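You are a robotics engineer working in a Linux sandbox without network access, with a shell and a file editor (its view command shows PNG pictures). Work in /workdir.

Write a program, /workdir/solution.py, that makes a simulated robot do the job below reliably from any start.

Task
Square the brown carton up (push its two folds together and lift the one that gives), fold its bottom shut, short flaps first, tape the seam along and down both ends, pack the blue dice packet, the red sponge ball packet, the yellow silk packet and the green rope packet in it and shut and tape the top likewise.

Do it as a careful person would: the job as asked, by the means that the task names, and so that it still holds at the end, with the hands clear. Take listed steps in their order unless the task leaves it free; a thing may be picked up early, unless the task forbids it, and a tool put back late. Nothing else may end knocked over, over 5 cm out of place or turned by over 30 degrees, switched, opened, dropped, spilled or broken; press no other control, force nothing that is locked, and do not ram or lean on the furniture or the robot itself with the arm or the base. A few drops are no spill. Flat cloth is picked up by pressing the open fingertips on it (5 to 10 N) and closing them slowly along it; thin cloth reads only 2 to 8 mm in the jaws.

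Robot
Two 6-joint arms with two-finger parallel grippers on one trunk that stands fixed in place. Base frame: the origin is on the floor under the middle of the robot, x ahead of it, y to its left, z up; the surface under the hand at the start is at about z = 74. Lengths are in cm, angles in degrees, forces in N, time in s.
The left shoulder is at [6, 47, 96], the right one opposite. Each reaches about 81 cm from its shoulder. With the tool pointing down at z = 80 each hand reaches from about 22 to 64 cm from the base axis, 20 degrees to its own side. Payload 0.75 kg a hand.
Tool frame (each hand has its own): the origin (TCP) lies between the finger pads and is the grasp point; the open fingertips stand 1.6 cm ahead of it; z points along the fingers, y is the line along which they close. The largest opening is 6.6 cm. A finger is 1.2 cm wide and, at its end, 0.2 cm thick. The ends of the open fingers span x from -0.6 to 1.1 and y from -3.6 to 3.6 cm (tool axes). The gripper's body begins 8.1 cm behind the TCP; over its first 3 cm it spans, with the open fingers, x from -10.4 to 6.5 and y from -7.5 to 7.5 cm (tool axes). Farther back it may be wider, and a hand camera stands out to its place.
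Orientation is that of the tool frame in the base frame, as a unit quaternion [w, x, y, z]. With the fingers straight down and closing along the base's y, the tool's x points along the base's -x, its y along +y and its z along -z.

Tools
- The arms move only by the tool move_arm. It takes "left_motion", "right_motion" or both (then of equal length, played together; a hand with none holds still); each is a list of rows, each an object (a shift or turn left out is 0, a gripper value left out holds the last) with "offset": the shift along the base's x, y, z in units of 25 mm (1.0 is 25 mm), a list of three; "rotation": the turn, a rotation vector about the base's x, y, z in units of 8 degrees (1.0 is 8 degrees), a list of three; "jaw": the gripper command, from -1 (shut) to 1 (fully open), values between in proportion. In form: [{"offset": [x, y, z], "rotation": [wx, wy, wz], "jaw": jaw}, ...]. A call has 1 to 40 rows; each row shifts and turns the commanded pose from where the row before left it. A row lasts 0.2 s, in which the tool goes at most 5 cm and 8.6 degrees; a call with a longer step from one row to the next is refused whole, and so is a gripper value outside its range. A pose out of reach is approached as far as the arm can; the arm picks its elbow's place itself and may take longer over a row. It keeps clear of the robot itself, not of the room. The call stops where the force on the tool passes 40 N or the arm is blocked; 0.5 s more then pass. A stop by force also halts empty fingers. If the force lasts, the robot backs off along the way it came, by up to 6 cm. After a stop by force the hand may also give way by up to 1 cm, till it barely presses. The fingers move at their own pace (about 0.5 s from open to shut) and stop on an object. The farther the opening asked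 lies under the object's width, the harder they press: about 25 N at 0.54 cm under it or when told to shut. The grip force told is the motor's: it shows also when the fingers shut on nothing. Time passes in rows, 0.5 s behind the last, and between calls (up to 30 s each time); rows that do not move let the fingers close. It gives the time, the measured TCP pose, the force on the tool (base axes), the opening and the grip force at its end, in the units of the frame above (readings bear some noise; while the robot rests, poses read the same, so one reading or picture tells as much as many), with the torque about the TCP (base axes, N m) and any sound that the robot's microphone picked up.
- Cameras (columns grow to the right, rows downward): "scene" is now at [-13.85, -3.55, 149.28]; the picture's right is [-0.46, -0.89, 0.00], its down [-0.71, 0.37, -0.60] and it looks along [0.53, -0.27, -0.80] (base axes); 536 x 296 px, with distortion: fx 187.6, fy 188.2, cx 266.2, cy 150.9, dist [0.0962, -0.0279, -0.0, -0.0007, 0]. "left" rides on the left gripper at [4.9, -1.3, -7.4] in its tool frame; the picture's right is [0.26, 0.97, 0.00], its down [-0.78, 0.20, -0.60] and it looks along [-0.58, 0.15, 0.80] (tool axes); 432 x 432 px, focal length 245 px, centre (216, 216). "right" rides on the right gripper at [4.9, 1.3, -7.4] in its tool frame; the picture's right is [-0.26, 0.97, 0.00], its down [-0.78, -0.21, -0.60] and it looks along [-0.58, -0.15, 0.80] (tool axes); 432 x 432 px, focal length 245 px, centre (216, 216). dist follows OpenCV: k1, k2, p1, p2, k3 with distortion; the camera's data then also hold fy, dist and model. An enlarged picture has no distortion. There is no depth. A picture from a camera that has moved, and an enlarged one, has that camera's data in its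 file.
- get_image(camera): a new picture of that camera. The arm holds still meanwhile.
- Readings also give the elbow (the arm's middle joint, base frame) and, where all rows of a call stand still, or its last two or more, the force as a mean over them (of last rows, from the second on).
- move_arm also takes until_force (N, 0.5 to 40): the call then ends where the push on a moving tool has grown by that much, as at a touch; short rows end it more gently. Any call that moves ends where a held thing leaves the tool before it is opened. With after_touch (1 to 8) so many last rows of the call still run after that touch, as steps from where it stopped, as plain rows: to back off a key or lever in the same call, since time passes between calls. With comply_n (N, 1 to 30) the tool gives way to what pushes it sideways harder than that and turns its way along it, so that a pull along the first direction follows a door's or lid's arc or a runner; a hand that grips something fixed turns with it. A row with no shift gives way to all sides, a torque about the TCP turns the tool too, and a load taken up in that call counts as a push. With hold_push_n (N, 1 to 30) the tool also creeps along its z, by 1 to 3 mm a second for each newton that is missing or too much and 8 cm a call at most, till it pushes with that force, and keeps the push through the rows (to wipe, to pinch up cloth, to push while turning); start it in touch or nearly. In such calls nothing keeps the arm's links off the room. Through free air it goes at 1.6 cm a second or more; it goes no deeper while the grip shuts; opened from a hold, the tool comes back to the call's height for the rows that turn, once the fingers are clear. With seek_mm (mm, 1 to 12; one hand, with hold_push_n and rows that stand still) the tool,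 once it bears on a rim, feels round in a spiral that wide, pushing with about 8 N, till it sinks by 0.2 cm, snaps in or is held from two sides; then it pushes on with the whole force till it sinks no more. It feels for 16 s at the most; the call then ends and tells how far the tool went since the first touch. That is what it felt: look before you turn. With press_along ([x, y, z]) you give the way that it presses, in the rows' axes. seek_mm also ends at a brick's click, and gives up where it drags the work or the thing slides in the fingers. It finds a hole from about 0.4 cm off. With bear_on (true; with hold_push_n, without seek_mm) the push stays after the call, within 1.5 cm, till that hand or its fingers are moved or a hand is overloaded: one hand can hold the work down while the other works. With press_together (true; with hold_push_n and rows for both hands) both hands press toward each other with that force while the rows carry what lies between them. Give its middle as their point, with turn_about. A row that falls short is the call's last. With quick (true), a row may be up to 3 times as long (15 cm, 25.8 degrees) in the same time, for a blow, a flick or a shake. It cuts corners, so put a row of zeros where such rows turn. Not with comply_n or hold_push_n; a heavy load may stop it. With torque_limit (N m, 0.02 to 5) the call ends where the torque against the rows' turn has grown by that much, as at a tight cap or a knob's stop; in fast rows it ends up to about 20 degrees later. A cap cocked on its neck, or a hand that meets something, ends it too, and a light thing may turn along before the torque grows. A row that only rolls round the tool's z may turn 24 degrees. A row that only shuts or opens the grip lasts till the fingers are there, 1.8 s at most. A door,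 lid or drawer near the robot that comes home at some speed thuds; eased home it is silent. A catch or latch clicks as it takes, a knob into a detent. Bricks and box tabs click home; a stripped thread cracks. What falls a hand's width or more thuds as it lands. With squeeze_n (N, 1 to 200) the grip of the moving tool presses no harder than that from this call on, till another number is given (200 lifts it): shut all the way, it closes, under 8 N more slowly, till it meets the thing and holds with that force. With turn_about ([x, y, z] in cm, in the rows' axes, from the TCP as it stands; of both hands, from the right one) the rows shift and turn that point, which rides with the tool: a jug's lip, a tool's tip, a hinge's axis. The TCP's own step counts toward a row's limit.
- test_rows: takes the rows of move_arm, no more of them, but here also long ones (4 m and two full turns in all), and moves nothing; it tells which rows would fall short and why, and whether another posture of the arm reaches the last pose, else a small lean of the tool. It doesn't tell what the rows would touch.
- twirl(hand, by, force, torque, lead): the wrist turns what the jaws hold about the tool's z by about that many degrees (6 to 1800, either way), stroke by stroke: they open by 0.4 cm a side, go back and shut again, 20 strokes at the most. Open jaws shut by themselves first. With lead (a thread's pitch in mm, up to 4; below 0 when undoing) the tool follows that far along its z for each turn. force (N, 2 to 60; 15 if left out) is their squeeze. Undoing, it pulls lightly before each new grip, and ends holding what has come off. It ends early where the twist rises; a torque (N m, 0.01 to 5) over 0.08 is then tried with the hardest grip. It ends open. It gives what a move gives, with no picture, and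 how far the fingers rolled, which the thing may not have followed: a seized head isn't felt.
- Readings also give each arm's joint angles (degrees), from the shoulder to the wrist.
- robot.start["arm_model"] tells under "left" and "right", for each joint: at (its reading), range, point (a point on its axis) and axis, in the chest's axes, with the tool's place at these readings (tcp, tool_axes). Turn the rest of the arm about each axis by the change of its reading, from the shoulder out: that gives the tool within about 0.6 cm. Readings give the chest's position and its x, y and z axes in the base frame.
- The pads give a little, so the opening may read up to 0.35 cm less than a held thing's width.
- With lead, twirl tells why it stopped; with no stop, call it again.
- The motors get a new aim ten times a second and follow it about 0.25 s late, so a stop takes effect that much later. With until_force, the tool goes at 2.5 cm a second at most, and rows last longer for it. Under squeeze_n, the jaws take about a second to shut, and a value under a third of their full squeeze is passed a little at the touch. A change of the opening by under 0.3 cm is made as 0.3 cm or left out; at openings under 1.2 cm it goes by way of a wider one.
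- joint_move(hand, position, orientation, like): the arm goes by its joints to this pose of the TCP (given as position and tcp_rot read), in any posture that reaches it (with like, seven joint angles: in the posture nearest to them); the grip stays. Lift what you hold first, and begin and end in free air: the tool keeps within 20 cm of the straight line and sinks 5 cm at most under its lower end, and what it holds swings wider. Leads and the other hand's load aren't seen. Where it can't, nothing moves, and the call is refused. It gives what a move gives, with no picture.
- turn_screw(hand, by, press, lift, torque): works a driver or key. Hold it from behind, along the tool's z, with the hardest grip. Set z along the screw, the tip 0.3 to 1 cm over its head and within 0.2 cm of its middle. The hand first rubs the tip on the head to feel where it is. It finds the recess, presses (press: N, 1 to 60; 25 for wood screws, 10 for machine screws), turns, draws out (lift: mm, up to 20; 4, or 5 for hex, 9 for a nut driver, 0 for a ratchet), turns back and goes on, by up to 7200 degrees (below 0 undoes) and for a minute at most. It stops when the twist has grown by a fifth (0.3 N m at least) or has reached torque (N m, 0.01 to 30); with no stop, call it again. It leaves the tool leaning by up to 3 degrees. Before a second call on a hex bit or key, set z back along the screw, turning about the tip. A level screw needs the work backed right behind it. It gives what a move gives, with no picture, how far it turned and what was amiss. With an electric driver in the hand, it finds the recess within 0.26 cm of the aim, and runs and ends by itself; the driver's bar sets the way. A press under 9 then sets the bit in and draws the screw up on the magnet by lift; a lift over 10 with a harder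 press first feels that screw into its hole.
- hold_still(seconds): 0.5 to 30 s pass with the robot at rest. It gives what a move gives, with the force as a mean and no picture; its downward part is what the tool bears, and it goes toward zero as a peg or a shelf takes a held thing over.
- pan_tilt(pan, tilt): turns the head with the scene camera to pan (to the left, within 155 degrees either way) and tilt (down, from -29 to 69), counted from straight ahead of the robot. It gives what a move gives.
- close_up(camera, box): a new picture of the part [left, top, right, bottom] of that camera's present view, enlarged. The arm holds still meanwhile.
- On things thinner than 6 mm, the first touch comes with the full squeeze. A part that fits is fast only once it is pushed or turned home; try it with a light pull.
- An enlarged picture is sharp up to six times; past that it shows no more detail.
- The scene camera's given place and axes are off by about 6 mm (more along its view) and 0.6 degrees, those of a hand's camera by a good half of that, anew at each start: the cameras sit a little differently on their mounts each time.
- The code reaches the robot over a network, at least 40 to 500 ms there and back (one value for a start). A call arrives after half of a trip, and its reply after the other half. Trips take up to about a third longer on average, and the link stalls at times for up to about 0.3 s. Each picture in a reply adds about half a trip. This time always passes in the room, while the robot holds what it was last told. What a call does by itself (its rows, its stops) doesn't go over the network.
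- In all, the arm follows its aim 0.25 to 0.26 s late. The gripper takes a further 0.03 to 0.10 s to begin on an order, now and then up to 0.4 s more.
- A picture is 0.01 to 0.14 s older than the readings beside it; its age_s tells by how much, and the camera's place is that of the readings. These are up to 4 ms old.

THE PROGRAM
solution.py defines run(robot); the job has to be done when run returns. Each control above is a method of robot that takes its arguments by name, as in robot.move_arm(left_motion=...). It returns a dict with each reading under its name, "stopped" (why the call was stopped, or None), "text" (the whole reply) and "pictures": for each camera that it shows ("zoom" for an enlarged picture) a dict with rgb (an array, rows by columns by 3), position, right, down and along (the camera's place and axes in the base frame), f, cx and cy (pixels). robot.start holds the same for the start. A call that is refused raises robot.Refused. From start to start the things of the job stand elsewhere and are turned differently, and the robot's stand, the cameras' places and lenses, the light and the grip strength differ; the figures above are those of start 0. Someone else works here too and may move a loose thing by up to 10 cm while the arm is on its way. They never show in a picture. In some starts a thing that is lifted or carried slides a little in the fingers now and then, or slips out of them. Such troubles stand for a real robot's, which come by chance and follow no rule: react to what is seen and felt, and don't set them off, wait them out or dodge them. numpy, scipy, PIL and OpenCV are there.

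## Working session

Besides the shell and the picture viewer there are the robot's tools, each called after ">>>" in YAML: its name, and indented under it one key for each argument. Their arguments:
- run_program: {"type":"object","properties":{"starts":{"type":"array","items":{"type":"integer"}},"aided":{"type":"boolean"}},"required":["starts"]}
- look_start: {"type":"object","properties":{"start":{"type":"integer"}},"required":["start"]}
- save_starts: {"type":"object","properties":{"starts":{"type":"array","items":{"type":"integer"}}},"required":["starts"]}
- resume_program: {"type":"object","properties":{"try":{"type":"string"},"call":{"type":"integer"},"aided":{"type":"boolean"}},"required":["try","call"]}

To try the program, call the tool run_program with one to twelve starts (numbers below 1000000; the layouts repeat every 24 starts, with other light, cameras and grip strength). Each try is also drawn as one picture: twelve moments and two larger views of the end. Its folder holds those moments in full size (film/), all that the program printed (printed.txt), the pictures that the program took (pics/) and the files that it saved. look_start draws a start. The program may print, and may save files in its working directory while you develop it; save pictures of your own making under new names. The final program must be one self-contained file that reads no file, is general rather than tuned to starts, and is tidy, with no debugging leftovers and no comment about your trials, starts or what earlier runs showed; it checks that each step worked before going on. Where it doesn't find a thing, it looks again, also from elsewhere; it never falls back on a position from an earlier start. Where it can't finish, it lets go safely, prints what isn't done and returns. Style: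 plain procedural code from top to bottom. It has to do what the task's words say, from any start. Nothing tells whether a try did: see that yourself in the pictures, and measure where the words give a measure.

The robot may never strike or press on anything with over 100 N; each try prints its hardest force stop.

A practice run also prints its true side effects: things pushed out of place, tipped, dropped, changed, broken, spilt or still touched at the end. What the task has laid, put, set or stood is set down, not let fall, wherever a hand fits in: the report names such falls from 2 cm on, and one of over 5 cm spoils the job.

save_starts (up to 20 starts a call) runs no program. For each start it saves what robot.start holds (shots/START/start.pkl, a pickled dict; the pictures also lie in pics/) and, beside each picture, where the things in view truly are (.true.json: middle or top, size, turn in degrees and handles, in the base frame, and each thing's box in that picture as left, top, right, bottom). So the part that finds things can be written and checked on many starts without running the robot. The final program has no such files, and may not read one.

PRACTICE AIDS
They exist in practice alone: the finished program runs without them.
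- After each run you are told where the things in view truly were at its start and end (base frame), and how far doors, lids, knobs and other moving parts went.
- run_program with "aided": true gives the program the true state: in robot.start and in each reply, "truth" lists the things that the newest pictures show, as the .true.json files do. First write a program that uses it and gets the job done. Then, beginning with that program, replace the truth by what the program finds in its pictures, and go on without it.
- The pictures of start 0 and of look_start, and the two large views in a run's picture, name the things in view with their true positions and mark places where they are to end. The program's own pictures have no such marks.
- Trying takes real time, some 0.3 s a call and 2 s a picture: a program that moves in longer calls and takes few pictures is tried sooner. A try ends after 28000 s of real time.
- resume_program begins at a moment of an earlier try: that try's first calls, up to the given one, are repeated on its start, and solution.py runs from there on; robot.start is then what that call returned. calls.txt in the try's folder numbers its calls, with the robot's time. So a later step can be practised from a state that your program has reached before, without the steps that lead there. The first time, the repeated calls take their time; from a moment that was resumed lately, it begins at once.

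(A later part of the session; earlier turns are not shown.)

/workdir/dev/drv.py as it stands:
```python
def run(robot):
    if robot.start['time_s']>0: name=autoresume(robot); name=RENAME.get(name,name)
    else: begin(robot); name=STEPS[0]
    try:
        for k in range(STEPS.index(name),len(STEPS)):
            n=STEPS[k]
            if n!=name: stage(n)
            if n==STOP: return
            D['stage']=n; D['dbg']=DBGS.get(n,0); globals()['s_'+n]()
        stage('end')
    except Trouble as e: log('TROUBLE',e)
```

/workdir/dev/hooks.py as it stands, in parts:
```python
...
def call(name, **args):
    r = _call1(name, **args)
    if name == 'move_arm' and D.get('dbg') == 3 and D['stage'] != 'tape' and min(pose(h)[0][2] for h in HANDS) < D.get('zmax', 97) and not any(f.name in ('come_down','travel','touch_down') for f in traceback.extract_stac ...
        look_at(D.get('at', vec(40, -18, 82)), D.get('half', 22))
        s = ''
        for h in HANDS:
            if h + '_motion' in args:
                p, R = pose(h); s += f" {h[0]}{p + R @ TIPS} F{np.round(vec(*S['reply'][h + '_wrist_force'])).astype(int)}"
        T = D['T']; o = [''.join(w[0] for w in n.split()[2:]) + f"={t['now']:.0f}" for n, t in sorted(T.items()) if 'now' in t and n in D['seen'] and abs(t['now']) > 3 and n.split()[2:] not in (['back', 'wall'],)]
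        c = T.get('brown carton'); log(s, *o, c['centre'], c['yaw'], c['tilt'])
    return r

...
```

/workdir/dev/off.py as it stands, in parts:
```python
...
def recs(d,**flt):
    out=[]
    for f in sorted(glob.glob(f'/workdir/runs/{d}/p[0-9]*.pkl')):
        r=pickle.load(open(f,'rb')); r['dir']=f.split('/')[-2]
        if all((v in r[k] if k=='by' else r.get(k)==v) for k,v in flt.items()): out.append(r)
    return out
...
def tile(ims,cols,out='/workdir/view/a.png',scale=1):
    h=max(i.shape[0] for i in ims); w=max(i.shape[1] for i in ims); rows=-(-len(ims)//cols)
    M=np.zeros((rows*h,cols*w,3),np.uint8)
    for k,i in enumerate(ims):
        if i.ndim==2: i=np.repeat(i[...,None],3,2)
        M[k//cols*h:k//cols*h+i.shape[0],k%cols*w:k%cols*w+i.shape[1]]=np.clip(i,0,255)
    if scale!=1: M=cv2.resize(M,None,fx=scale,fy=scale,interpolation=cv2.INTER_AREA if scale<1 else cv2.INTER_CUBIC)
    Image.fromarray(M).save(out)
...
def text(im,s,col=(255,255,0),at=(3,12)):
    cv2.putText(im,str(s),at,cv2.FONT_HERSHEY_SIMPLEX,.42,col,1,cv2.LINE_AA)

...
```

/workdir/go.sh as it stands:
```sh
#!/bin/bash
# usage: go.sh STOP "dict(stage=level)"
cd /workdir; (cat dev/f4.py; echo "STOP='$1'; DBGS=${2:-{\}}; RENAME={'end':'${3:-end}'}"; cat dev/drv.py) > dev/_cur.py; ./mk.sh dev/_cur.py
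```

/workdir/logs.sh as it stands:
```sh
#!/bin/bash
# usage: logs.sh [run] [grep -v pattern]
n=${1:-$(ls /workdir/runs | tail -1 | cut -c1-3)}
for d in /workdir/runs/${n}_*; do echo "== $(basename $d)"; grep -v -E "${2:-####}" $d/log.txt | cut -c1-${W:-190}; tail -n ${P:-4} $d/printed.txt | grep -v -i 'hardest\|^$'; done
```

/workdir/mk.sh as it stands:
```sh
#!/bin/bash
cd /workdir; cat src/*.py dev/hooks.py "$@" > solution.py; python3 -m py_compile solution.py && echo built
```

View /workdir/view/a.png

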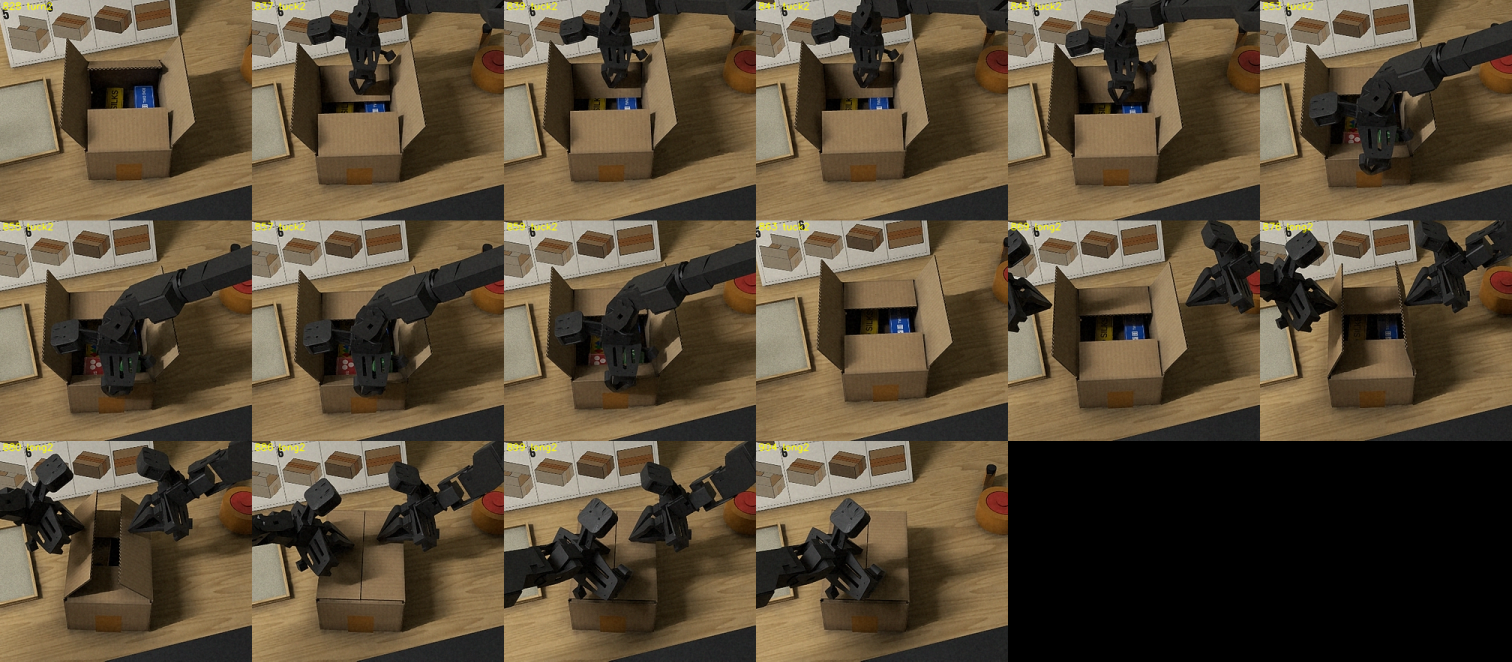

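```bash
cd /workdir && ./go.sh end "dict(tape2=3,back2=1)"; sed -i "s/D\['stage'\] != 'tape' and/not D['stage'].startswith('tape') and/" dev/hooks.py; ./go.sh end "dict(tape2=3,back2=1)"
```

```text
built
built
```

>>> resume_program:
  try: "085_start4"
  call: 904
  aided: true

```text
start 4: the program ran to its end; ended at 1719 s after 116 calls; force stops 0; side effects: none; picture: runs/086_start4/film.png
truly, at the start (base frame, cm): blue dice packet middle [50.9, 4.5, 76.0], turned 3.0 degrees; brown carton inside top [34.7, -18.7, 81.8], turned -8.0 degrees; red sponge ball packet middle [45.3, 11.0, 76.5], turned -2.0 degrees; yellow silk packet middle [50.3, 17.6, 75.8], turned 2.0 degrees; green rope packet middle [46.2, 23.8, 76.3], turned -3.0 degrees; brown carton left bottom flap middle [30.7, -22.3, 74.8], turned to 0.0 degrees (shut 90.0, open 0.0); brown carton front bottom flap middle [34.1, -23.1, 74.2], turned to 0.0 degrees (shut 90.0, open 0.0); brown carton left wall middle [31.8, -13.9, 74.8], turned to 2.0 degrees (shut 90.0, open 0.0); brown carton back bottom flap middle [49.0, -25.1, 75.1], turned to 0.0 degrees (shut 90.0, open 0.0); brown carton back wall middle [50.2, -16.3, 75.1], turned to 178.0 degrees (shut 90.0, open 0.0); brown carton left top flap middle [33.0, -5.4, 74.8], turned to 0.0 degrees (shut 90.0, open 0.0); brown carton front top flap middle [36.5, -5.5, 74.2], turned to 0.0 degrees (shut 90.0, open 0.0); brown carton back top flap middle [51.3, -7.5, 75.1], turned to 0.0 degrees (shut 90.0, open 0.0); red tape gun middle [44.4, -43.8, 76.9], turned 17.0 degrees; stock tray middle [48.3, 14.0, 74.6], turned 0.0 degrees; carton leaflet middle [74.7, -12.8, 87.3], turned -89.0 degrees
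truly, at the end (base frame, cm): brown carton middle [36.2, -22.3, 79.2], turned 163.0 degrees; red tape gun middle [45.7, -51.6, 76.9], turned 14.0 degrees; brown carton front top flap middle [37.3, -18.6, 84.3], turned to 90.0 degrees (shut 90.0, open 0.0); red t-shirt middle [59.4, 42.7, 79.0], its own corners (two of the hem, then the upper outer ends) [[55.1, 32.8, 74.6], [56.9, 36.0, 74.5], [63.4, 33.0, 77.4], [61.9, 33.0, 74.8]], the middle of its top edge [61.6, 48.5, 82.3], 12% lying open; washing basket middle [60.0, 43.0, 78.2], turned -180.0 degrees; brown carton right top flap middle [31.3, -12.8, 83.9], turned to 89.7 degrees (shut 90.0, open 0.0); brown carton left top flap middle [45.4, -17.0, 83.9], turned to 89.7 degrees (shut 90.0, open 0.0)
truly, parts that move: brown carton left bottom flap turns from 90 (shut) to 0 (open) degrees: 0 at the start, 0 to 89.9 on the way, 89.7 at the end; brown carton front bottom flap turns from 90 (shut) to 0 (open) degrees: 0 at the start, 0 to 0 on the way, 0 at the end; brown carton left wall turns from 90 (shut) to 0 (open) degrees: 2 at the start, 2 to 90.5 on the way, 89.7 at the end; brown carton back bottom flap turns from 90 (shut) to 0 (open) degrees: 0 at the start, 0 to 90 on the way, 90 at the end; brown carton back wall turns from 90 (shut) to 0 (open) degrees: 178 at the start, 89.5 to 178 on the way, 90.3 at the end; brown carton left top flap turns from 90 (shut) to 0 (open) degrees: 0 at the start, 0 to 146.6 on the way, 89.7 at the end; brown carton front top flap turns from 90 (shut) to 0 (open) degrees: 0 at the start, -31.8 to 90.5 on the way, 90 at the end; brown carton back top flap turns from 90 (shut) to 0 (open) degrees: 0 at the start, -27.2 to 90.5 on the way, 90 at the end
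```

```bash
cd /workdir && W=128 ./logs.sh "" 'heard: rip|     A |t=.*\| l p' | sed -E 's/ lag \[[^]]*\]//'; python3 - <<'EOF'
exec(open('/workdir/dev/off.py').read())
R=[r for r in recs('086*') if r['stage'] in('tape2','back2')]
R=R[:3]+R[6:-3:6]+R[-2:]
ims=[]
for r in R:
    im=r['pic']['rgb'][:,100:440].copy(); text(im,r['n']); ims.append(im)
tile(ims,6,scale=.8)
EOF
```

```text
== 086_start4
[904] 085_start4 gun2 0.11
[906] gun [ 46.4 -50.8  76.9] 16 err [1.2 0.5] -1
[916] #### ck tape2 t=1574.4
[917] box [ 38.4 -14.9  84.3] -17 [92.4 92.2 90.5 90.5] skew -0 tilt 90 z 79.2
[919] gun in hand [16.1  2.8 12.4] gx [0.72, -0.03, 0.7] model [14.4  3.2 13.4] [0.71, 0.0, 0.71]
[921] gun in hand [16.2  2.5 12.5] gx [0.71, -0.03, 0.7] model [14.4  3.2 13.4] [0.71, 0.0, 0.71]
[927]   roll [12.6 -0.  -5.3] 8 est [13.3 -0.3 -6.8] F [13  9 -4] true [13.2 -0.2 -6.8] box [36.2, -22.3, 79.2
[929]   roll [12.6 -0.  -5.3] 8 est [12.6 -0.3 -6. ] F [17 12 -6] true [12.5 -0.3 -5.9] box [36.2, -22.3, 7
[931]   roll [12.6 -0.  -5.3] 8 est [12.5 -0.7 -5.4] F [18 11 -6] true [12.3 -0.6 -5.3] box [36.2, -22.3, 7
[933]   roll [12.6 -0.  -5.3] 8 est [12.2 -0.7 -5.1] F [18 10 -7] true [12.6 -0.6 -5.1] box [36.2, -22.3, 7
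[936]   roll [12.6 -0.  -4. ] 8 est [12.2 -0.8 -4.4] F [ 11   2 -13] true [12.4 -0.8 -4.3] box [36.2, -22.3
[938]   roll [12.6 -0.  -2.6] 8 est [12.1 -0.4 -2.8] F [ 10   1 -13] true [12.6 -0.5 -2.7] box [36.2, -22.3
[940]   roll [12.6 -0.  -1.2] 8 est [12.  -0.2 -1.4] F [ 10   3 -12] true [12.5 -0.3 -1.4] box [36.2, -22.3
[942]   roll [12.2 -0.   0. ] 10 est [11.1  0.7  0.7] F [ 7  1 -4] true [11.4  0.4  1.1] box [36.2, -22.3, 
[944]   roll [12.  0.  1.] 12 est [9.5 1.2 1.3] F [ 8  6 -2] true [9.4 0.8 1.5] box [36.2, -22.3, 79.2] 163
[946]   roll [11.2 -0.   1.7] 14 est [8.9 0.9 1.3] F [13 13 -1] true [9.  0.1 1.5] box [36.2, -22.3, 79.2] 
[948]   roll [10.2 -0.   1.7] 15 est [9.  0.5 1.5] F [12 13 -2] true [ 9.3 -0.2  1.6] box [36.2, -22.3, 79.2] 
[951]   roll [4.8 0.  0. ] 15 est [6.7 0.2 1.2] F [ 9 11  3] true [ 6.8 -0.4  1.5] box [36.2, -22.3, 79.2] 163.0 
[953]   roll [4.8 0.  0. ] 15 est [5.  0.2 1.2] F [ 9 10  4] true [ 5.  -0.5  1.5] box [36.2, -22.3, 79.2] 163.0 
[964]   roll [-10.8  -0.    0. ] 15 est [1.7 0.3 1.2] F [8 9 4] true [ 1.7 -0.4  1.4] box [36.2, -22.3, 79.2] 163
[965]   >> heard: snap
[966]   roll [-10.8  -0.    0. ] 15 est [-1.8  0.1  1.2] F [ 6 10  5] true [-1.8 -0.5  1.4] box [36.2, -22.3, 79.
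[968]   roll [-10.8  -0.    0. ] 15 est [-5.3 -0.   1.2] F [ 5 10  5] true [-5.1 -0.4  1.4] box [36.2, -22.3, 79.
[970]   roll [-10.8  -0.    0. ] 15 est [-8.8  0.   1.1] F [ 3 10  5] true [-8.9 -0.4  1.4] box [36.2, -22.3, 79.
[972]   roll [-10.8  -0.    0. ] 15 est [-11.3   0.1   1. ] F [ 2  9 -2] true [-11.6  -0.8   1. ] box [36.2, -22.
[975]   roll [-12.2  -0.    1.5] 18 est [-12.5  -0.5   0.4] F [ 3 12 -4] true [-12.6  -1.    0.7] box [36.2, -
[977]   roll [-13.2  -0.    1.4] 24 est [-13.3  -0.1   1.3] F [ 2  3 -2] true [-13.5  -0.5   1.6] box [36.2, -
[979]   roll [-13.7   0.    1. ] 32 est [-13.8   0.2   1.5] F [1 0 1] true [-13.8  -0.1   1.7] box [36.2, -22.
[981]   roll [-13.9   0.    0.3] 41 est [-13.9  -0.2   0.3] F [ 2 -1 -1] true [-14.3  -0.6   0.5] box [36.2, -
[983]   roll [-13.9   0.   -0.5] 50 est [-13.8   0.1  -0.7] F [0 0 1] true [-14.   -0.3  -0.4] box [36.2, -22.
[985]   roll [-13.    0.   -1.2] 55 est [-12.7  -0.2  -1.3] F [1 0 2] true [-13.   -0.7  -1.1] box [36.2, -
[987]   roll [-13.    0.   -1.7] 57 est [-12.1  -0.1  -1.9] F [0 1 1] true [-12.6  -0.3  -2. ] box [36.2, -
[989]   roll [-13.    0.   -2.3] 58 est [-11.5   0.   -2.3] F [-2  0  1] true [-12.7  -0.   -3. ] box [36.2, -
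[992]   roll [-13.    0.   -3.2] 58 est [-11.4   0.1  -3.1] F [-3  0  2] true [-12.6  -0.2  -3.9] box [36.2, -
[994]   roll [-13.    0.   -4.1] 58 est [-11.3   0.1  -4. ] F [-3  0  2] true [-12.7  -0.3  -4.9] box [36.2, -
[996]   roll [-13.   0.  -5.] 58 est [-11.2   0.1  -5.1] F [-4  0  0] true [-12.7  -0.3  -6.1] box [36.2, -22.
[998]   roll [-13.   0.  -6.] 58 est [-11.2  -0.   -6. ] F [-4  0  1] true [-12.8  -0.5  -7.1] box [36.2, -22.
[1008] #### ck back2 t=1679.7
[1020] box [ 38.4 -15.   84.3] -17 [89.7 89.7 90.5 90. ] skew -0 tilt 90 z 79.2
[1020] #### ck end t=1718.4
```

View /workdir/view/a.png

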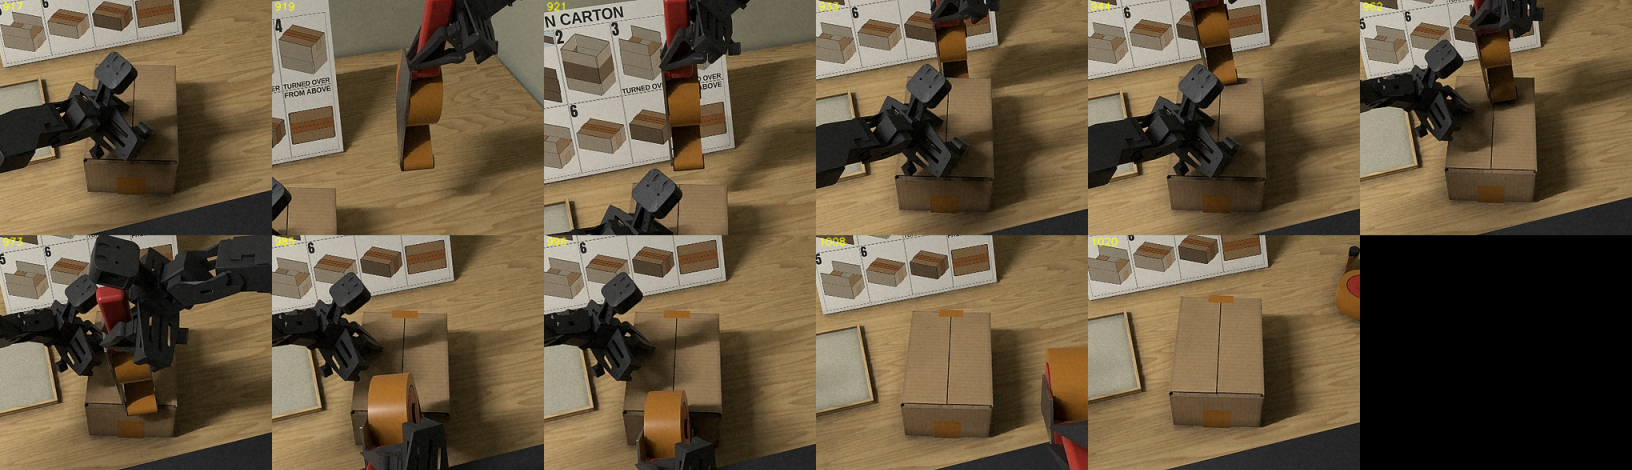

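```bash
cd /workdir && for r in 079 080 086; do echo $r $(grep -E 'heard' runs/${r}_*/log.txt | sed -E 's/ +>> heard://' | tr -d '\n'); done; grep -E "rim|aside|\[94[0-9]\]|\[95[0-9]\]" runs/086*/log.txt | grep -v '  A ' | cut -c1-200; python3 - <<'EOF'
exec(open('/workdir/dev/off.py').read())
R=[r for r in recs('086*') if r['n'] in (942,944,948,951,953,964)]+[r for r in recs('080*') if r['n'] in (377,379,383,386,388,399)]
ims=[]
for r in R:
    im=cv2.resize(r['pic']['rgb'][0:170,200:330],None,fx=2.2,fy=2.2,interpolation=cv2.INTER_CUBIC); im=np.clip(im*1.4,0,255).astype(np.uint8); text(im,r['n']); ims.append(im)
tile(ims,6,scale=1)
EOF
```

```text
079 [349] rip[352] rip[353] rip[354] rip[363] rip[368] rip[376] rip[377] rip[378] rip[379] rip[382] rip[387] rip[392] rip[396] snap
080 [370] rip[372] rip[374] rip[376] rip[385] rip[387] rip[398] rip[400] rip[402] rip[404] rip[406] rip[428] rip[438] snap
086 [937] rip[939] rip[941] rip[965] snap
[940]   roll [12.6 -0.  -1.2] 8 est [12.  -0.2 -1.4] lag [-2.7  2.3  2.2] F [ 10   3 -12] true [12.5 -0.3 -1.4] box [36.2, -22.3, 79.2] 163.0 90
[941]   >> heard: rip
[942]   roll [12.2 -0.   0. ] 10 est [11.1  0.7  0.7] lag [-2.4  1.8  1.7] F [ 7  1 -4] true [11.4  0.4  1.1] box [36.2, -22.3, 79.2] 163.0 90
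[944]   roll [12.  0.  1.] 12 est [9.5 1.2 1.3] lag [-1.5  1.1  1.6] F [ 8  6 -2] true [9.4 0.8 1.5] box [36.2, -22.3, 79.2] 163.0 90
[946]   roll [11.2 -0.   1.7] 14 est [8.9 0.9 1.3] lag [-0.1  0.6  1.8] F [13 13 -1] true [9.  0.1 1.5] box [36.2, -22.3, 79.2] 163.0 90
[948]   roll [10.2 -0.   1.7] 15 est [9.  0.5 1.5] lag [0.6 0.3 1.9] F [12 13 -2] true [ 9.3 -0.2  1.6] box [36.2, -22.3, 79.2] 163.0 90
[948] rim  t=1606.8 | l p[ 35.  -14.1  86.5] e[ 0.2 -1.   2.8] a3.6 F[-1.5  0.7 17.6] g6.55 | r p[ 47.3 -13.5 106. ] e[ 0.5  0.9 -2.1] a4.8 F[15.8  9.  -2. ] g2.04
[951]   roll [4.8 0.  0. ] 15 est [6.7 0.2 1.2] lag [0. 0. 0.] F [ 9 11  3] true [ 6.8 -0.4  1.5] box [36.2, -22.3, 79.2] 163.0 90
[953]   roll [4.8 0.  0. ] 15 est [5.  0.2 1.2] lag [0. 0. 0.] F [ 9 10  4] true [ 5.  -0.5  1.5] box [36.2, -22.3, 79.2] 163.0 90
[961] aside  t=1625.4 | l p[ 40.5 -10.2  86.6] e[ 0.4 -0.6  1.7] a1.6 F[-4.6  6.6 15.9] g0.0 | r p[ 42.3 -12.7 105.8] e[ 0.7  0.5 -2.3] a2.5 F[4.3 2.9 0.8] g2.04
```

View /workdir/view/a.png

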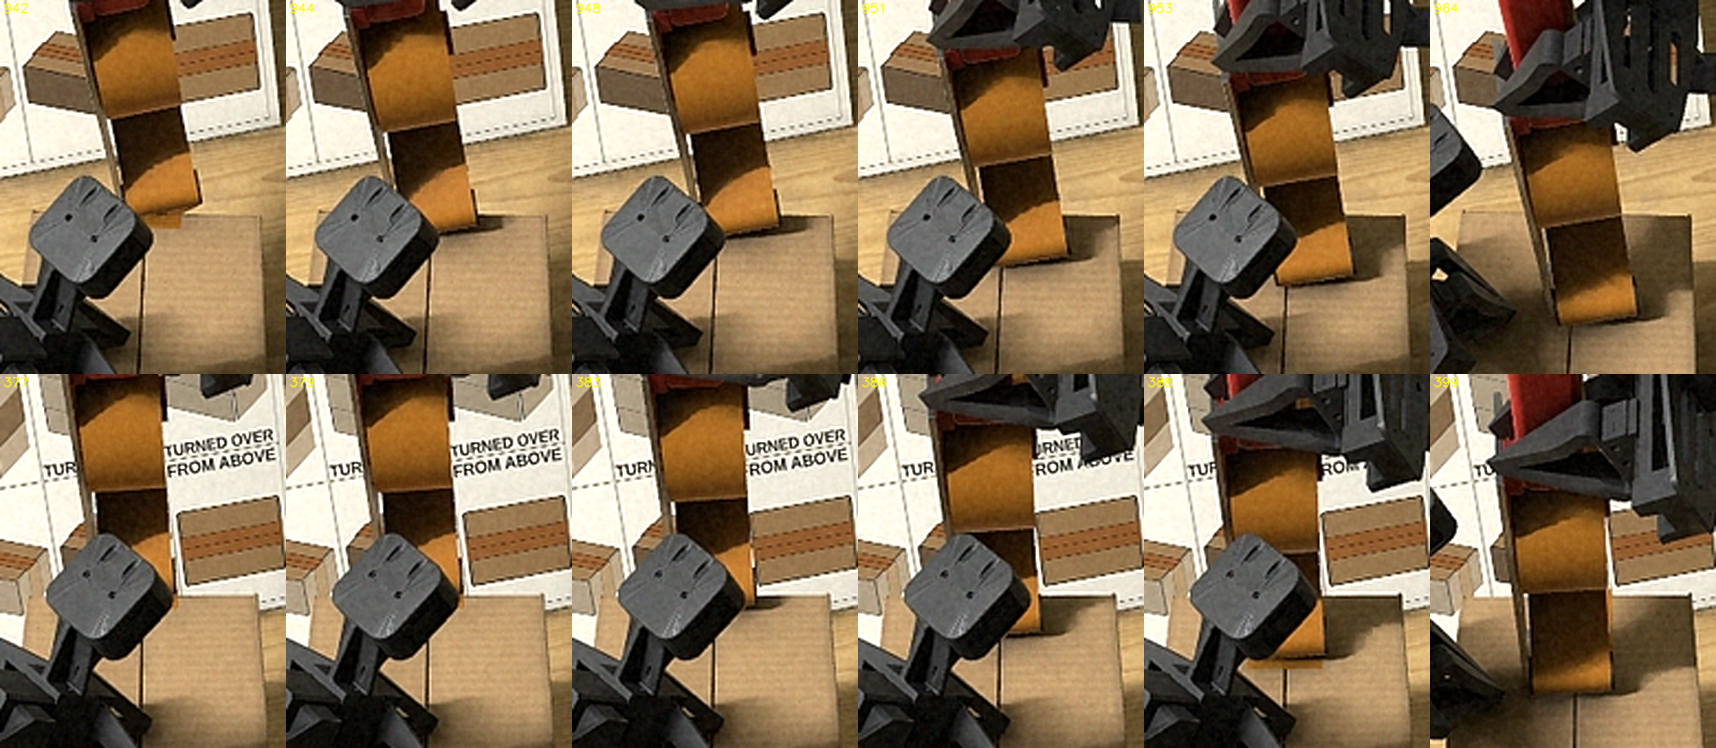

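```bash
cd /workdir; ls; wc -l src/*.py dev/*.py; cat go.sh logs.sh
```

```text
__pycache__
dev
go.sh
last.sh
log.txt
logs.sh
mk.sh
mont.py
pics
runs
shots
solution.py
src
start0
view
   353 src/10_base.py
   143 src/20_see.py
   111 src/30_calibrate.py
   203 src/50_flat.py
   240 src/60_box.py
   150 src/70_tape.py
   156 src/80_pack.py
    11 src/90_run.py
    53 dev/_cur.py
    11 dev/drv.py
    13 dev/e1.py
     9 dev/e10.py
    25 dev/e11.py
    10 dev/e12.py
    19 dev/e13.py
    15 dev/e14.py
    16 dev/e15.py
     4 dev/e16.py
    12 dev/e17.py
    13 dev/e18.py
    19 dev/e19.py
    13 dev/e2.py
     5 dev/e20.py
    15 dev/e21.py
    12 dev/e22.py
     9 dev/e23.py
    20 dev/e24.py
     7 dev/e25.py
    30 dev/e26.py
    22 dev/e3.py
    17 dev/e4.py
    17 dev/e5.py
    23 dev/e6.py
    22 dev/e7.py
    20 dev/e8.py
    29 dev/e9.py
    13 dev/f1.py
     4 dev/f2.py
     6 dev/f3.py
    41 dev/f4.py
    19 dev/fitk.py
    38 dev/g1.py
   166 dev/hooks.py
    14 dev/kin.py
    24 dev/lay.py
   242 dev/lib0.py
    39 dev/off.py
    16 dev/ortho.py
    44 dev/s1.py
    43 dev/s2.py
    31 dev/s3.py
   165 dev/steps.py
     9 dev/tl.py
    27 dev/viz.py
    22 dev/wp.py
  2810 total
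#!/bin/bash
# usage: go.sh STOP "dict(stage=level)"
cd /workdir; (cat dev/f4.py; echo "STOP='$1'; DBGS=${2:-{\}}; RENAME={'end':'${3:-end}'}"; cat dev/drv.py) > dev/_cur.py; ./mk.sh dev/_cur.py
#!/bin/bash
# usage: logs.sh [run] [grep -v pattern]
n=${1:-$(ls /workdir/runs | tail -1 | cut -c1-3)}
for d in /workdir/runs/${n}_*; do echo "== $(basename $d)"; grep -v -E "${2:-####}" $d/log.txt | cut -c1-${W:-190}; tail -n ${P:-4} $d/printed.txt | grep -v -i 'hardest\|^$'; done
```

```bash
cd /workdir; cat src/10_base.py
```

```text
import cv2
import numpy as np
from scipy import ndimage
from scipy.optimize import least_squares
from scipy.spatial.transform import Rotation

# Lengths are in cm and angles in degrees, in the base frame.
TABLE = 74.0
HANDS = ('left', 'right')
SIDE = {'left': 1, 'right': -1}
Z = np.array([0.0, 0.0, 1.0])
FLAT = np.array([1.0, 1.0, 0.0])
TIPS = np.array([0.35, 0.0, 1.6])

# What is known about this run: readings, aims, calibration and where things are.
S = {}


class Trouble(Exception):
    """A step that did not work and that trying again did not mend."""


# ---------------------------------------------------------------- geometry

def vec(*a):
    return np.array(a, float)


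def sind(a):
    return np.sin(np.radians(a))


def cosd(a):
    return np.cos(np.radians(a))


def norm(v):
    return float(np.linalg.norm(v))


def unit(v):
    return np.asarray(v, float) / norm(v)


def wrap(a, period=360, middle=0):
    return (a - middle + period / 2) % period - period / 2 + middle


def heading(a):
    return vec(cosd(a), sind(a), 0)


def bearing(v):
    return float(np.degrees(np.arctan2(v[1], v[0])))


def level(p, z):
    return vec(p[0], p[1], z)


def turned(v):
    """The matrix of a rotation vector."""
    return Rotation.from_rotvec(np.radians(v)).as_matrix()


def rot(axis, a):
    return turned(unit(axis) * a)


def rotvec(R):
    return np.degrees(Rotation.from_matrix(R).as_rotvec())


def tilted(d, tilt, roll=0):
    """Tool axes with the fingers leaning from straight down toward the level direction d."""
    y = np.cross(Z, d)
    z = d * sind(tilt) - Z * cosd(tilt)
    return np.column_stack([np.cross(y, z), y, z]) @ rot(Z, roll)


def pointing(z, x):
    """Tool axes with the fingers along z and the tool's x as near to x as can be."""
    x = unit(x - z * (x @ z))
    return np.column_stack([x, np.cross(z, x), z])


def finger_back(s):
    """The point s cm up the fingers' edge on the side of the camera's mount, in tool axes."""
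    return vec(-0.14 - 0.35 * s, 0, 1.6 - 0.94 * s)


def finger_front(s):
    """The same on the side of the hand's camera."""
    return vec(0.85 + 0.19 * s, 0, 1.6 - 0.98 * s)


def tool_at(place, R, point=TIPS):
    """The pose that puts a point of the tool, by default the fingertips, at a place."""
    return place - R @ np.asarray(point, float), R


# ---------------------------------------------------------------- the arms

def shoulder(h):
    return vec(6, 47 * SIDE[h], 96)


def forward(h, q):
    """The tool's pose at six joint angles."""
    y = vec(0, 1, 0)
    upper = turned(Z * q[0]) @ turned(y * q[1])
    fore = upper @ turned(y * q[2])
    R = fore @ turned(Z * q[3]) @ turned(y * q[4]) @ turned(Z * q[5])
    return shoulder(h) + upper @ vec(5.96, 0, 30) + fore[:, 2] * 30 + R[:, 2] * 19.97, R


def stretch(h, p, R):
    """How far the wrist lies from the shoulder; the arm is straight at about 60."""
    return norm(p - R[:, 2] * 19.97 - shoulder(h))


def inverse(h, p, R):
    """The joint angles for a pose, with the wrist bent the way it is now."""
    w = p - R[:, 2] * 19.97 - shoulder(h)
    upper, fore, crook = np.hypot(5.96, 30), 30.0, np.arctan2(5.96, 30)
    d = min(norm(w), upper + fore - 1e-6)
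    q0 = np.arctan2(w[1], w[0])
    q1 = np.arctan2(np.hypot(w[0], w[1]), w[2]) - crook
    q1 -= np.arccos((upper ** 2 + d * d - fore ** 2) / (2 * upper * d))
    q2 = np.arccos((d * d - upper ** 2 - fore ** 2) / (2 * upper * fore)) + crook
    M = Rotation.from_euler('ZY', [q0, q1 + q2]).as_matrix().T @ R
    q = np.degrees([q0, q1, q2, np.arctan2(M[1, 2], M[0, 2]),
                    np.arccos(np.clip(M[2, 2], -1, 1)), np.arctan2(M[2, 1], -M[2, 0])])
    if S['reply'][h + '_joint angles'][5] < 0:
        q[3:] = wrap(q[3] + 180), -q[4], wrap(q[5] + 180)
    return q


def corrected(h, p, R, sign):
    """Takes a pose as read to the true one (sign 1) or back (sign -1)."""
    q = inverse(h, p, R)
    p0, R0 = forward(h, q)
    p1, R1 = forward(h, q + sign * S['offsets'][h])
    return p + p1 - p0, R1 @ R0.T @ R


def strain(h, p, R):
    """Above 0 where a pose comes close to the end of the arm's reach or of a joint."""
    q, d = inverse(h, p, R), stretch(h, p, R)
    return max(d - 57, 25 - d, (q[1] - 64) / 2.5, (abs(q[3]) - 160) / 3, (q[4] - 115) / 3, (abs(q[5]) - 165) / 3)


def easiest(h, options, poses):
    """The first option whose poses lie well within a hand's reach, or else the one nearest to that."""
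    return min(options, key=lambda option: max(0, *[strain(h, *w[:2]) for w in poses(option)]))


def in_reach(h, p, R):
    out = p - R[:, 2] * 19.97 - shoulder(h)
    return p - unit(out) * max(0, norm(out) - 59.5), R


def call(name, **args):
    reply = getattr(S['robot'], name)(**args)
    if 'left_position' in reply:
        S['reply'] = reply
    return reply


def reading(h):
    w, x, y, z = S['reply'][h + '_tcp_rot']
    return np.array(S['reply'][h + '_position'], float), Rotation.from_quat([x, y, z, w]).as_matrix()


def pose(h):
    return corrected(h, *reading(h), 1)


def aim(h):
    return corrected(h, *S['aim'][h], 1)


def gap(h):
    return S['reply'][h + '_finger_gap']


def force(h):
    return vec(*S['reply'][h + '_wrist_force'])


def move(left=None, right=None, step=3.0, turn=7.0, still=0, **options):
    """Runs each hand through its waypoints (place, axes[, opening]). False if it was stopped."""
    ways = {h: [w] if isinstance(w, tuple) else list(w) for h, w in zip(HANDS, (left, right)) if w}
    rows = {h: [] for h in ways}
    at = {h: S['aim'][h] for h in ways}
    for k in range(max(map(len, ways.values()))):
        points = {h: w[min(k, len(w) - 1)] for h, w in ways.items()}
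        to = {h: in_reach(h, *corrected(h, w[0], w[1], -1)) for h, w in points.items()}
        legs = {h: (to[h][0] - at[h][0], rotvec(to[h][1] @ at[h][1].T)) for h in ways}
        n = int(np.ceil(max(max(norm(d) / step, norm(w) / turn, 0.5) for d, w in legs.values())))
        for h, (d, w) in legs.items():
            row = {'offset': (d / n / 2.5).tolist(), 'rotation': (w / n / 8).tolist()}
            if len(points[h]) > 2:
                row['jaw'] = float(np.clip(points[h][2] / 3.3 - 1, -1, 1))
            rows[h] += [row] * n
        at = to
    rows = {h: r + [{'offset': [0, 0, 0]}] * still for h, r in rows.items()}
    for first in range(0, len(rows[next(iter(rows))]), 40):
        reply = call('move_arm', **{h + '_motion': r[first:first + 40] for h, r in rows.items()}, **options)
        short = [h for h in ways if reply['stopped'] or h + ' hand out of reach' in reply['text']]
        if short:
            break
    for h in ways:
        S['aim'][h] = reading(h) if h in short else at[h]
    if 'hold_push_n' in options:
        S['crept'] |= set(ways)
    return not short


def shift(left=None, right=None, **options):
    shifts = {h: d for h, d in zip(HANDS, (left, right)) if d is not None}
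    return move(**{h: (aim(h)[0] + d, aim(h)[1]) for h, d in shifts.items()}, **options)


def jaws(h, opening, still=3, **options):
    return move(**{h: aim(h) + (opening,)}, still=still, **options)


def between(h, a, b, t):
    """The pose part of the way from a to b, with the wrist's roll kept inside its range."""
    p = a[0] + (b[0] - a[0]) * t
    axis = np.cross(a[1][:, 2], b[1][:, 2])
    angle = np.degrees(np.arctan2(norm(axis), a[1][:, 2] @ b[1][:, 2]))
    R = rot(axis, angle * t) @ a[1] if angle > 0.01 else a[1]
    roll = inverse(h, *a[:2])[5] * (1 - t) + inverse(h, *b[:2])[5] * t
    return p, R @ rot(Z, roll - inverse(h, p, R)[5])


def travel(left=None, right=None, step=4.0, turn=8.0, **options):
    """Like move, for long ways through free air."""
    ways = {}
    for h, way in zip(HANDS, (left, right)):
        if way:
            ways[h], a = [], aim(h)
            for b in [way] if isinstance(way, tuple) else way:
                ways[h] += [between(h, a, b, t) + b[2:] for t in np.linspace(0, 1, 7)[1:]]
                a = b
    return move(**ways, step=step, turn=turn, **options)


def follow(left=None, right=None, point=(0, 0, 0), mask=1, gain=0.7, cap=4.0, lagging=False, **options):
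    """Takes waypoints one call at a time, and adds to each what a point of the tool has lagged so far."""
    ways = {h: w for h, w in zip(HANDS, (left, right)) if w}
    lag = {h: (aim(h)[0] - pose(h)[0]) * lagging for h in ways}
    for points in zip(*ways.values()):
        if not move(**{h: (w[0] + lag[h],) + w[1:] for h, w in zip(ways, points)}, **options):
            return False
        for h, w in zip(ways, points):
            p, R = pose(h)
            lag[h] = lag[h] + gain * mask * (w[0] - p + (w[1] - R) @ point)
            lag[h] *= min(1, cap / max(norm(lag[h]), 1e-6))
    return True


def come_down(height=4.0, point=(0, 0, 0), **goals):
    """Lowers hands onto their poses from above, all in one direction so that friction stays the same."""
    ways = {h: [(g[0] + Z * height * k,) + g[1:] for k in (1, 0.5, 0.15, 0)] for h, g in goals.items()}
    return follow(**ways, point=point, gain=0.8, step=1.2, still=1)


def raised(goal, height):
    return (goal[0] + Z * height,) + goal[1:]


def relax(*hands):
    """Takes the push out of hands that bear on something."""
    move(**{h: pose(h) for h in hands}, step=1)


def bear_down(h, depth):
    """Aims a hand that rests on something below where it is, so that it presses on."""
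    shift(**{h: Z * (pose(h)[0][2] - depth - aim(h)[0][2])}, step=0.4, still=2)


def touch_down(h, depth, push):
    """Lowers a hand till it meets something. Friction can stop it early, so it has to stop twice in one place."""
    goal, last = raised(aim(h), -depth), None
    for _ in range(7):
        if move(**{h: goal}, step=0.4, until_force=push):
            return False
        if last is not None and norm(pose(h)[0] - last) < 0.15:
            break
        last = pose(h)[0]
    return True


def parked(h):
    return vec(27, 50 * SIDE[h], 104), tilted(heading(0), 0), 6.6


def reset_aim(h):
    """Sets a hand's aim anew in free air, as pressing with a set force shifts it by an unknown way."""
    if h in S['crept']:
        p, R = S['aim'][h]
        x, y, z, w = Rotation.from_matrix(R).as_quat().tolist()
        call('joint_move', hand=h, position=p.tolist(), orientation=[w, x, y, z],
             like=list(S['reply'][h + '_joint angles']))
        S['crept'].remove(h)


def park(*hands):
    """Takes empty hands up and out of the camera's view."""
    up = {h: Z * (103 - pose(h)[0][2]) for h in hands if pose(h)[0][2] < 100}
    if up:
        shift(**up)
    travel(**{h: parked(h) for h in hands})
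    for h in hands:
        reset_aim(h)


# ---------------------------------------------------------------- the cameras

def camera(picture, error):
    """A scene picture's camera with its error of place and turn taken out."""
    axes = np.column_stack([picture['right'], picture['down'], picture['along']])
    return dict(picture, place=picture['position'] + error[:3], axes=turned(error[3:]) @ axes)


def project(cam, points):
    d = (np.asarray(points, float) - cam['place']) @ cam['axes']
    xy = d[..., :2] / d[..., 2:]
    if 'dist' in cam:
        r2 = (xy ** 2).sum(-1, keepdims=True)
        xy = xy * (1 + cam['dist'][0] * r2 + cam['dist'][1] * r2 ** 2)
    return xy * vec(cam['f'], cam.get('fy', cam['f'])) + vec(cam['cx'], cam['cy'])


def look_at(place, half):
    """An enlarged scene picture that shows about half cm above and below a place."""
    cam = camera(S['scene'], S['lens'])
    rows, columns = cam['rgb'].shape[:2]
    r = half * cam['f'] / norm(place - cam['place']) * vec(columns / rows, 1)
    middle = np.clip(project(cam, place), r, vec(columns, rows) - r)
    box = [int(round(v)) for v in (*(middle - r), *(middle + r))]
    return camera(call('close_up', camera='scene', box=box)['pictures']['zoom'], S['lens'])


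def hand_view(h):
    """A picture from a hand's camera, placed by where that hand truly is."""
    picture = call('get_image', camera=h)['pictures'][h]
    (p, R), (q, Q) = reading(h), pose(h)
    axes = np.column_stack([picture['right'], picture['down'], picture['along']])
    return dict(picture, place=q + Q @ R.T @ (picture['position'] - p), axes=Q @ R.T @ axes)
```

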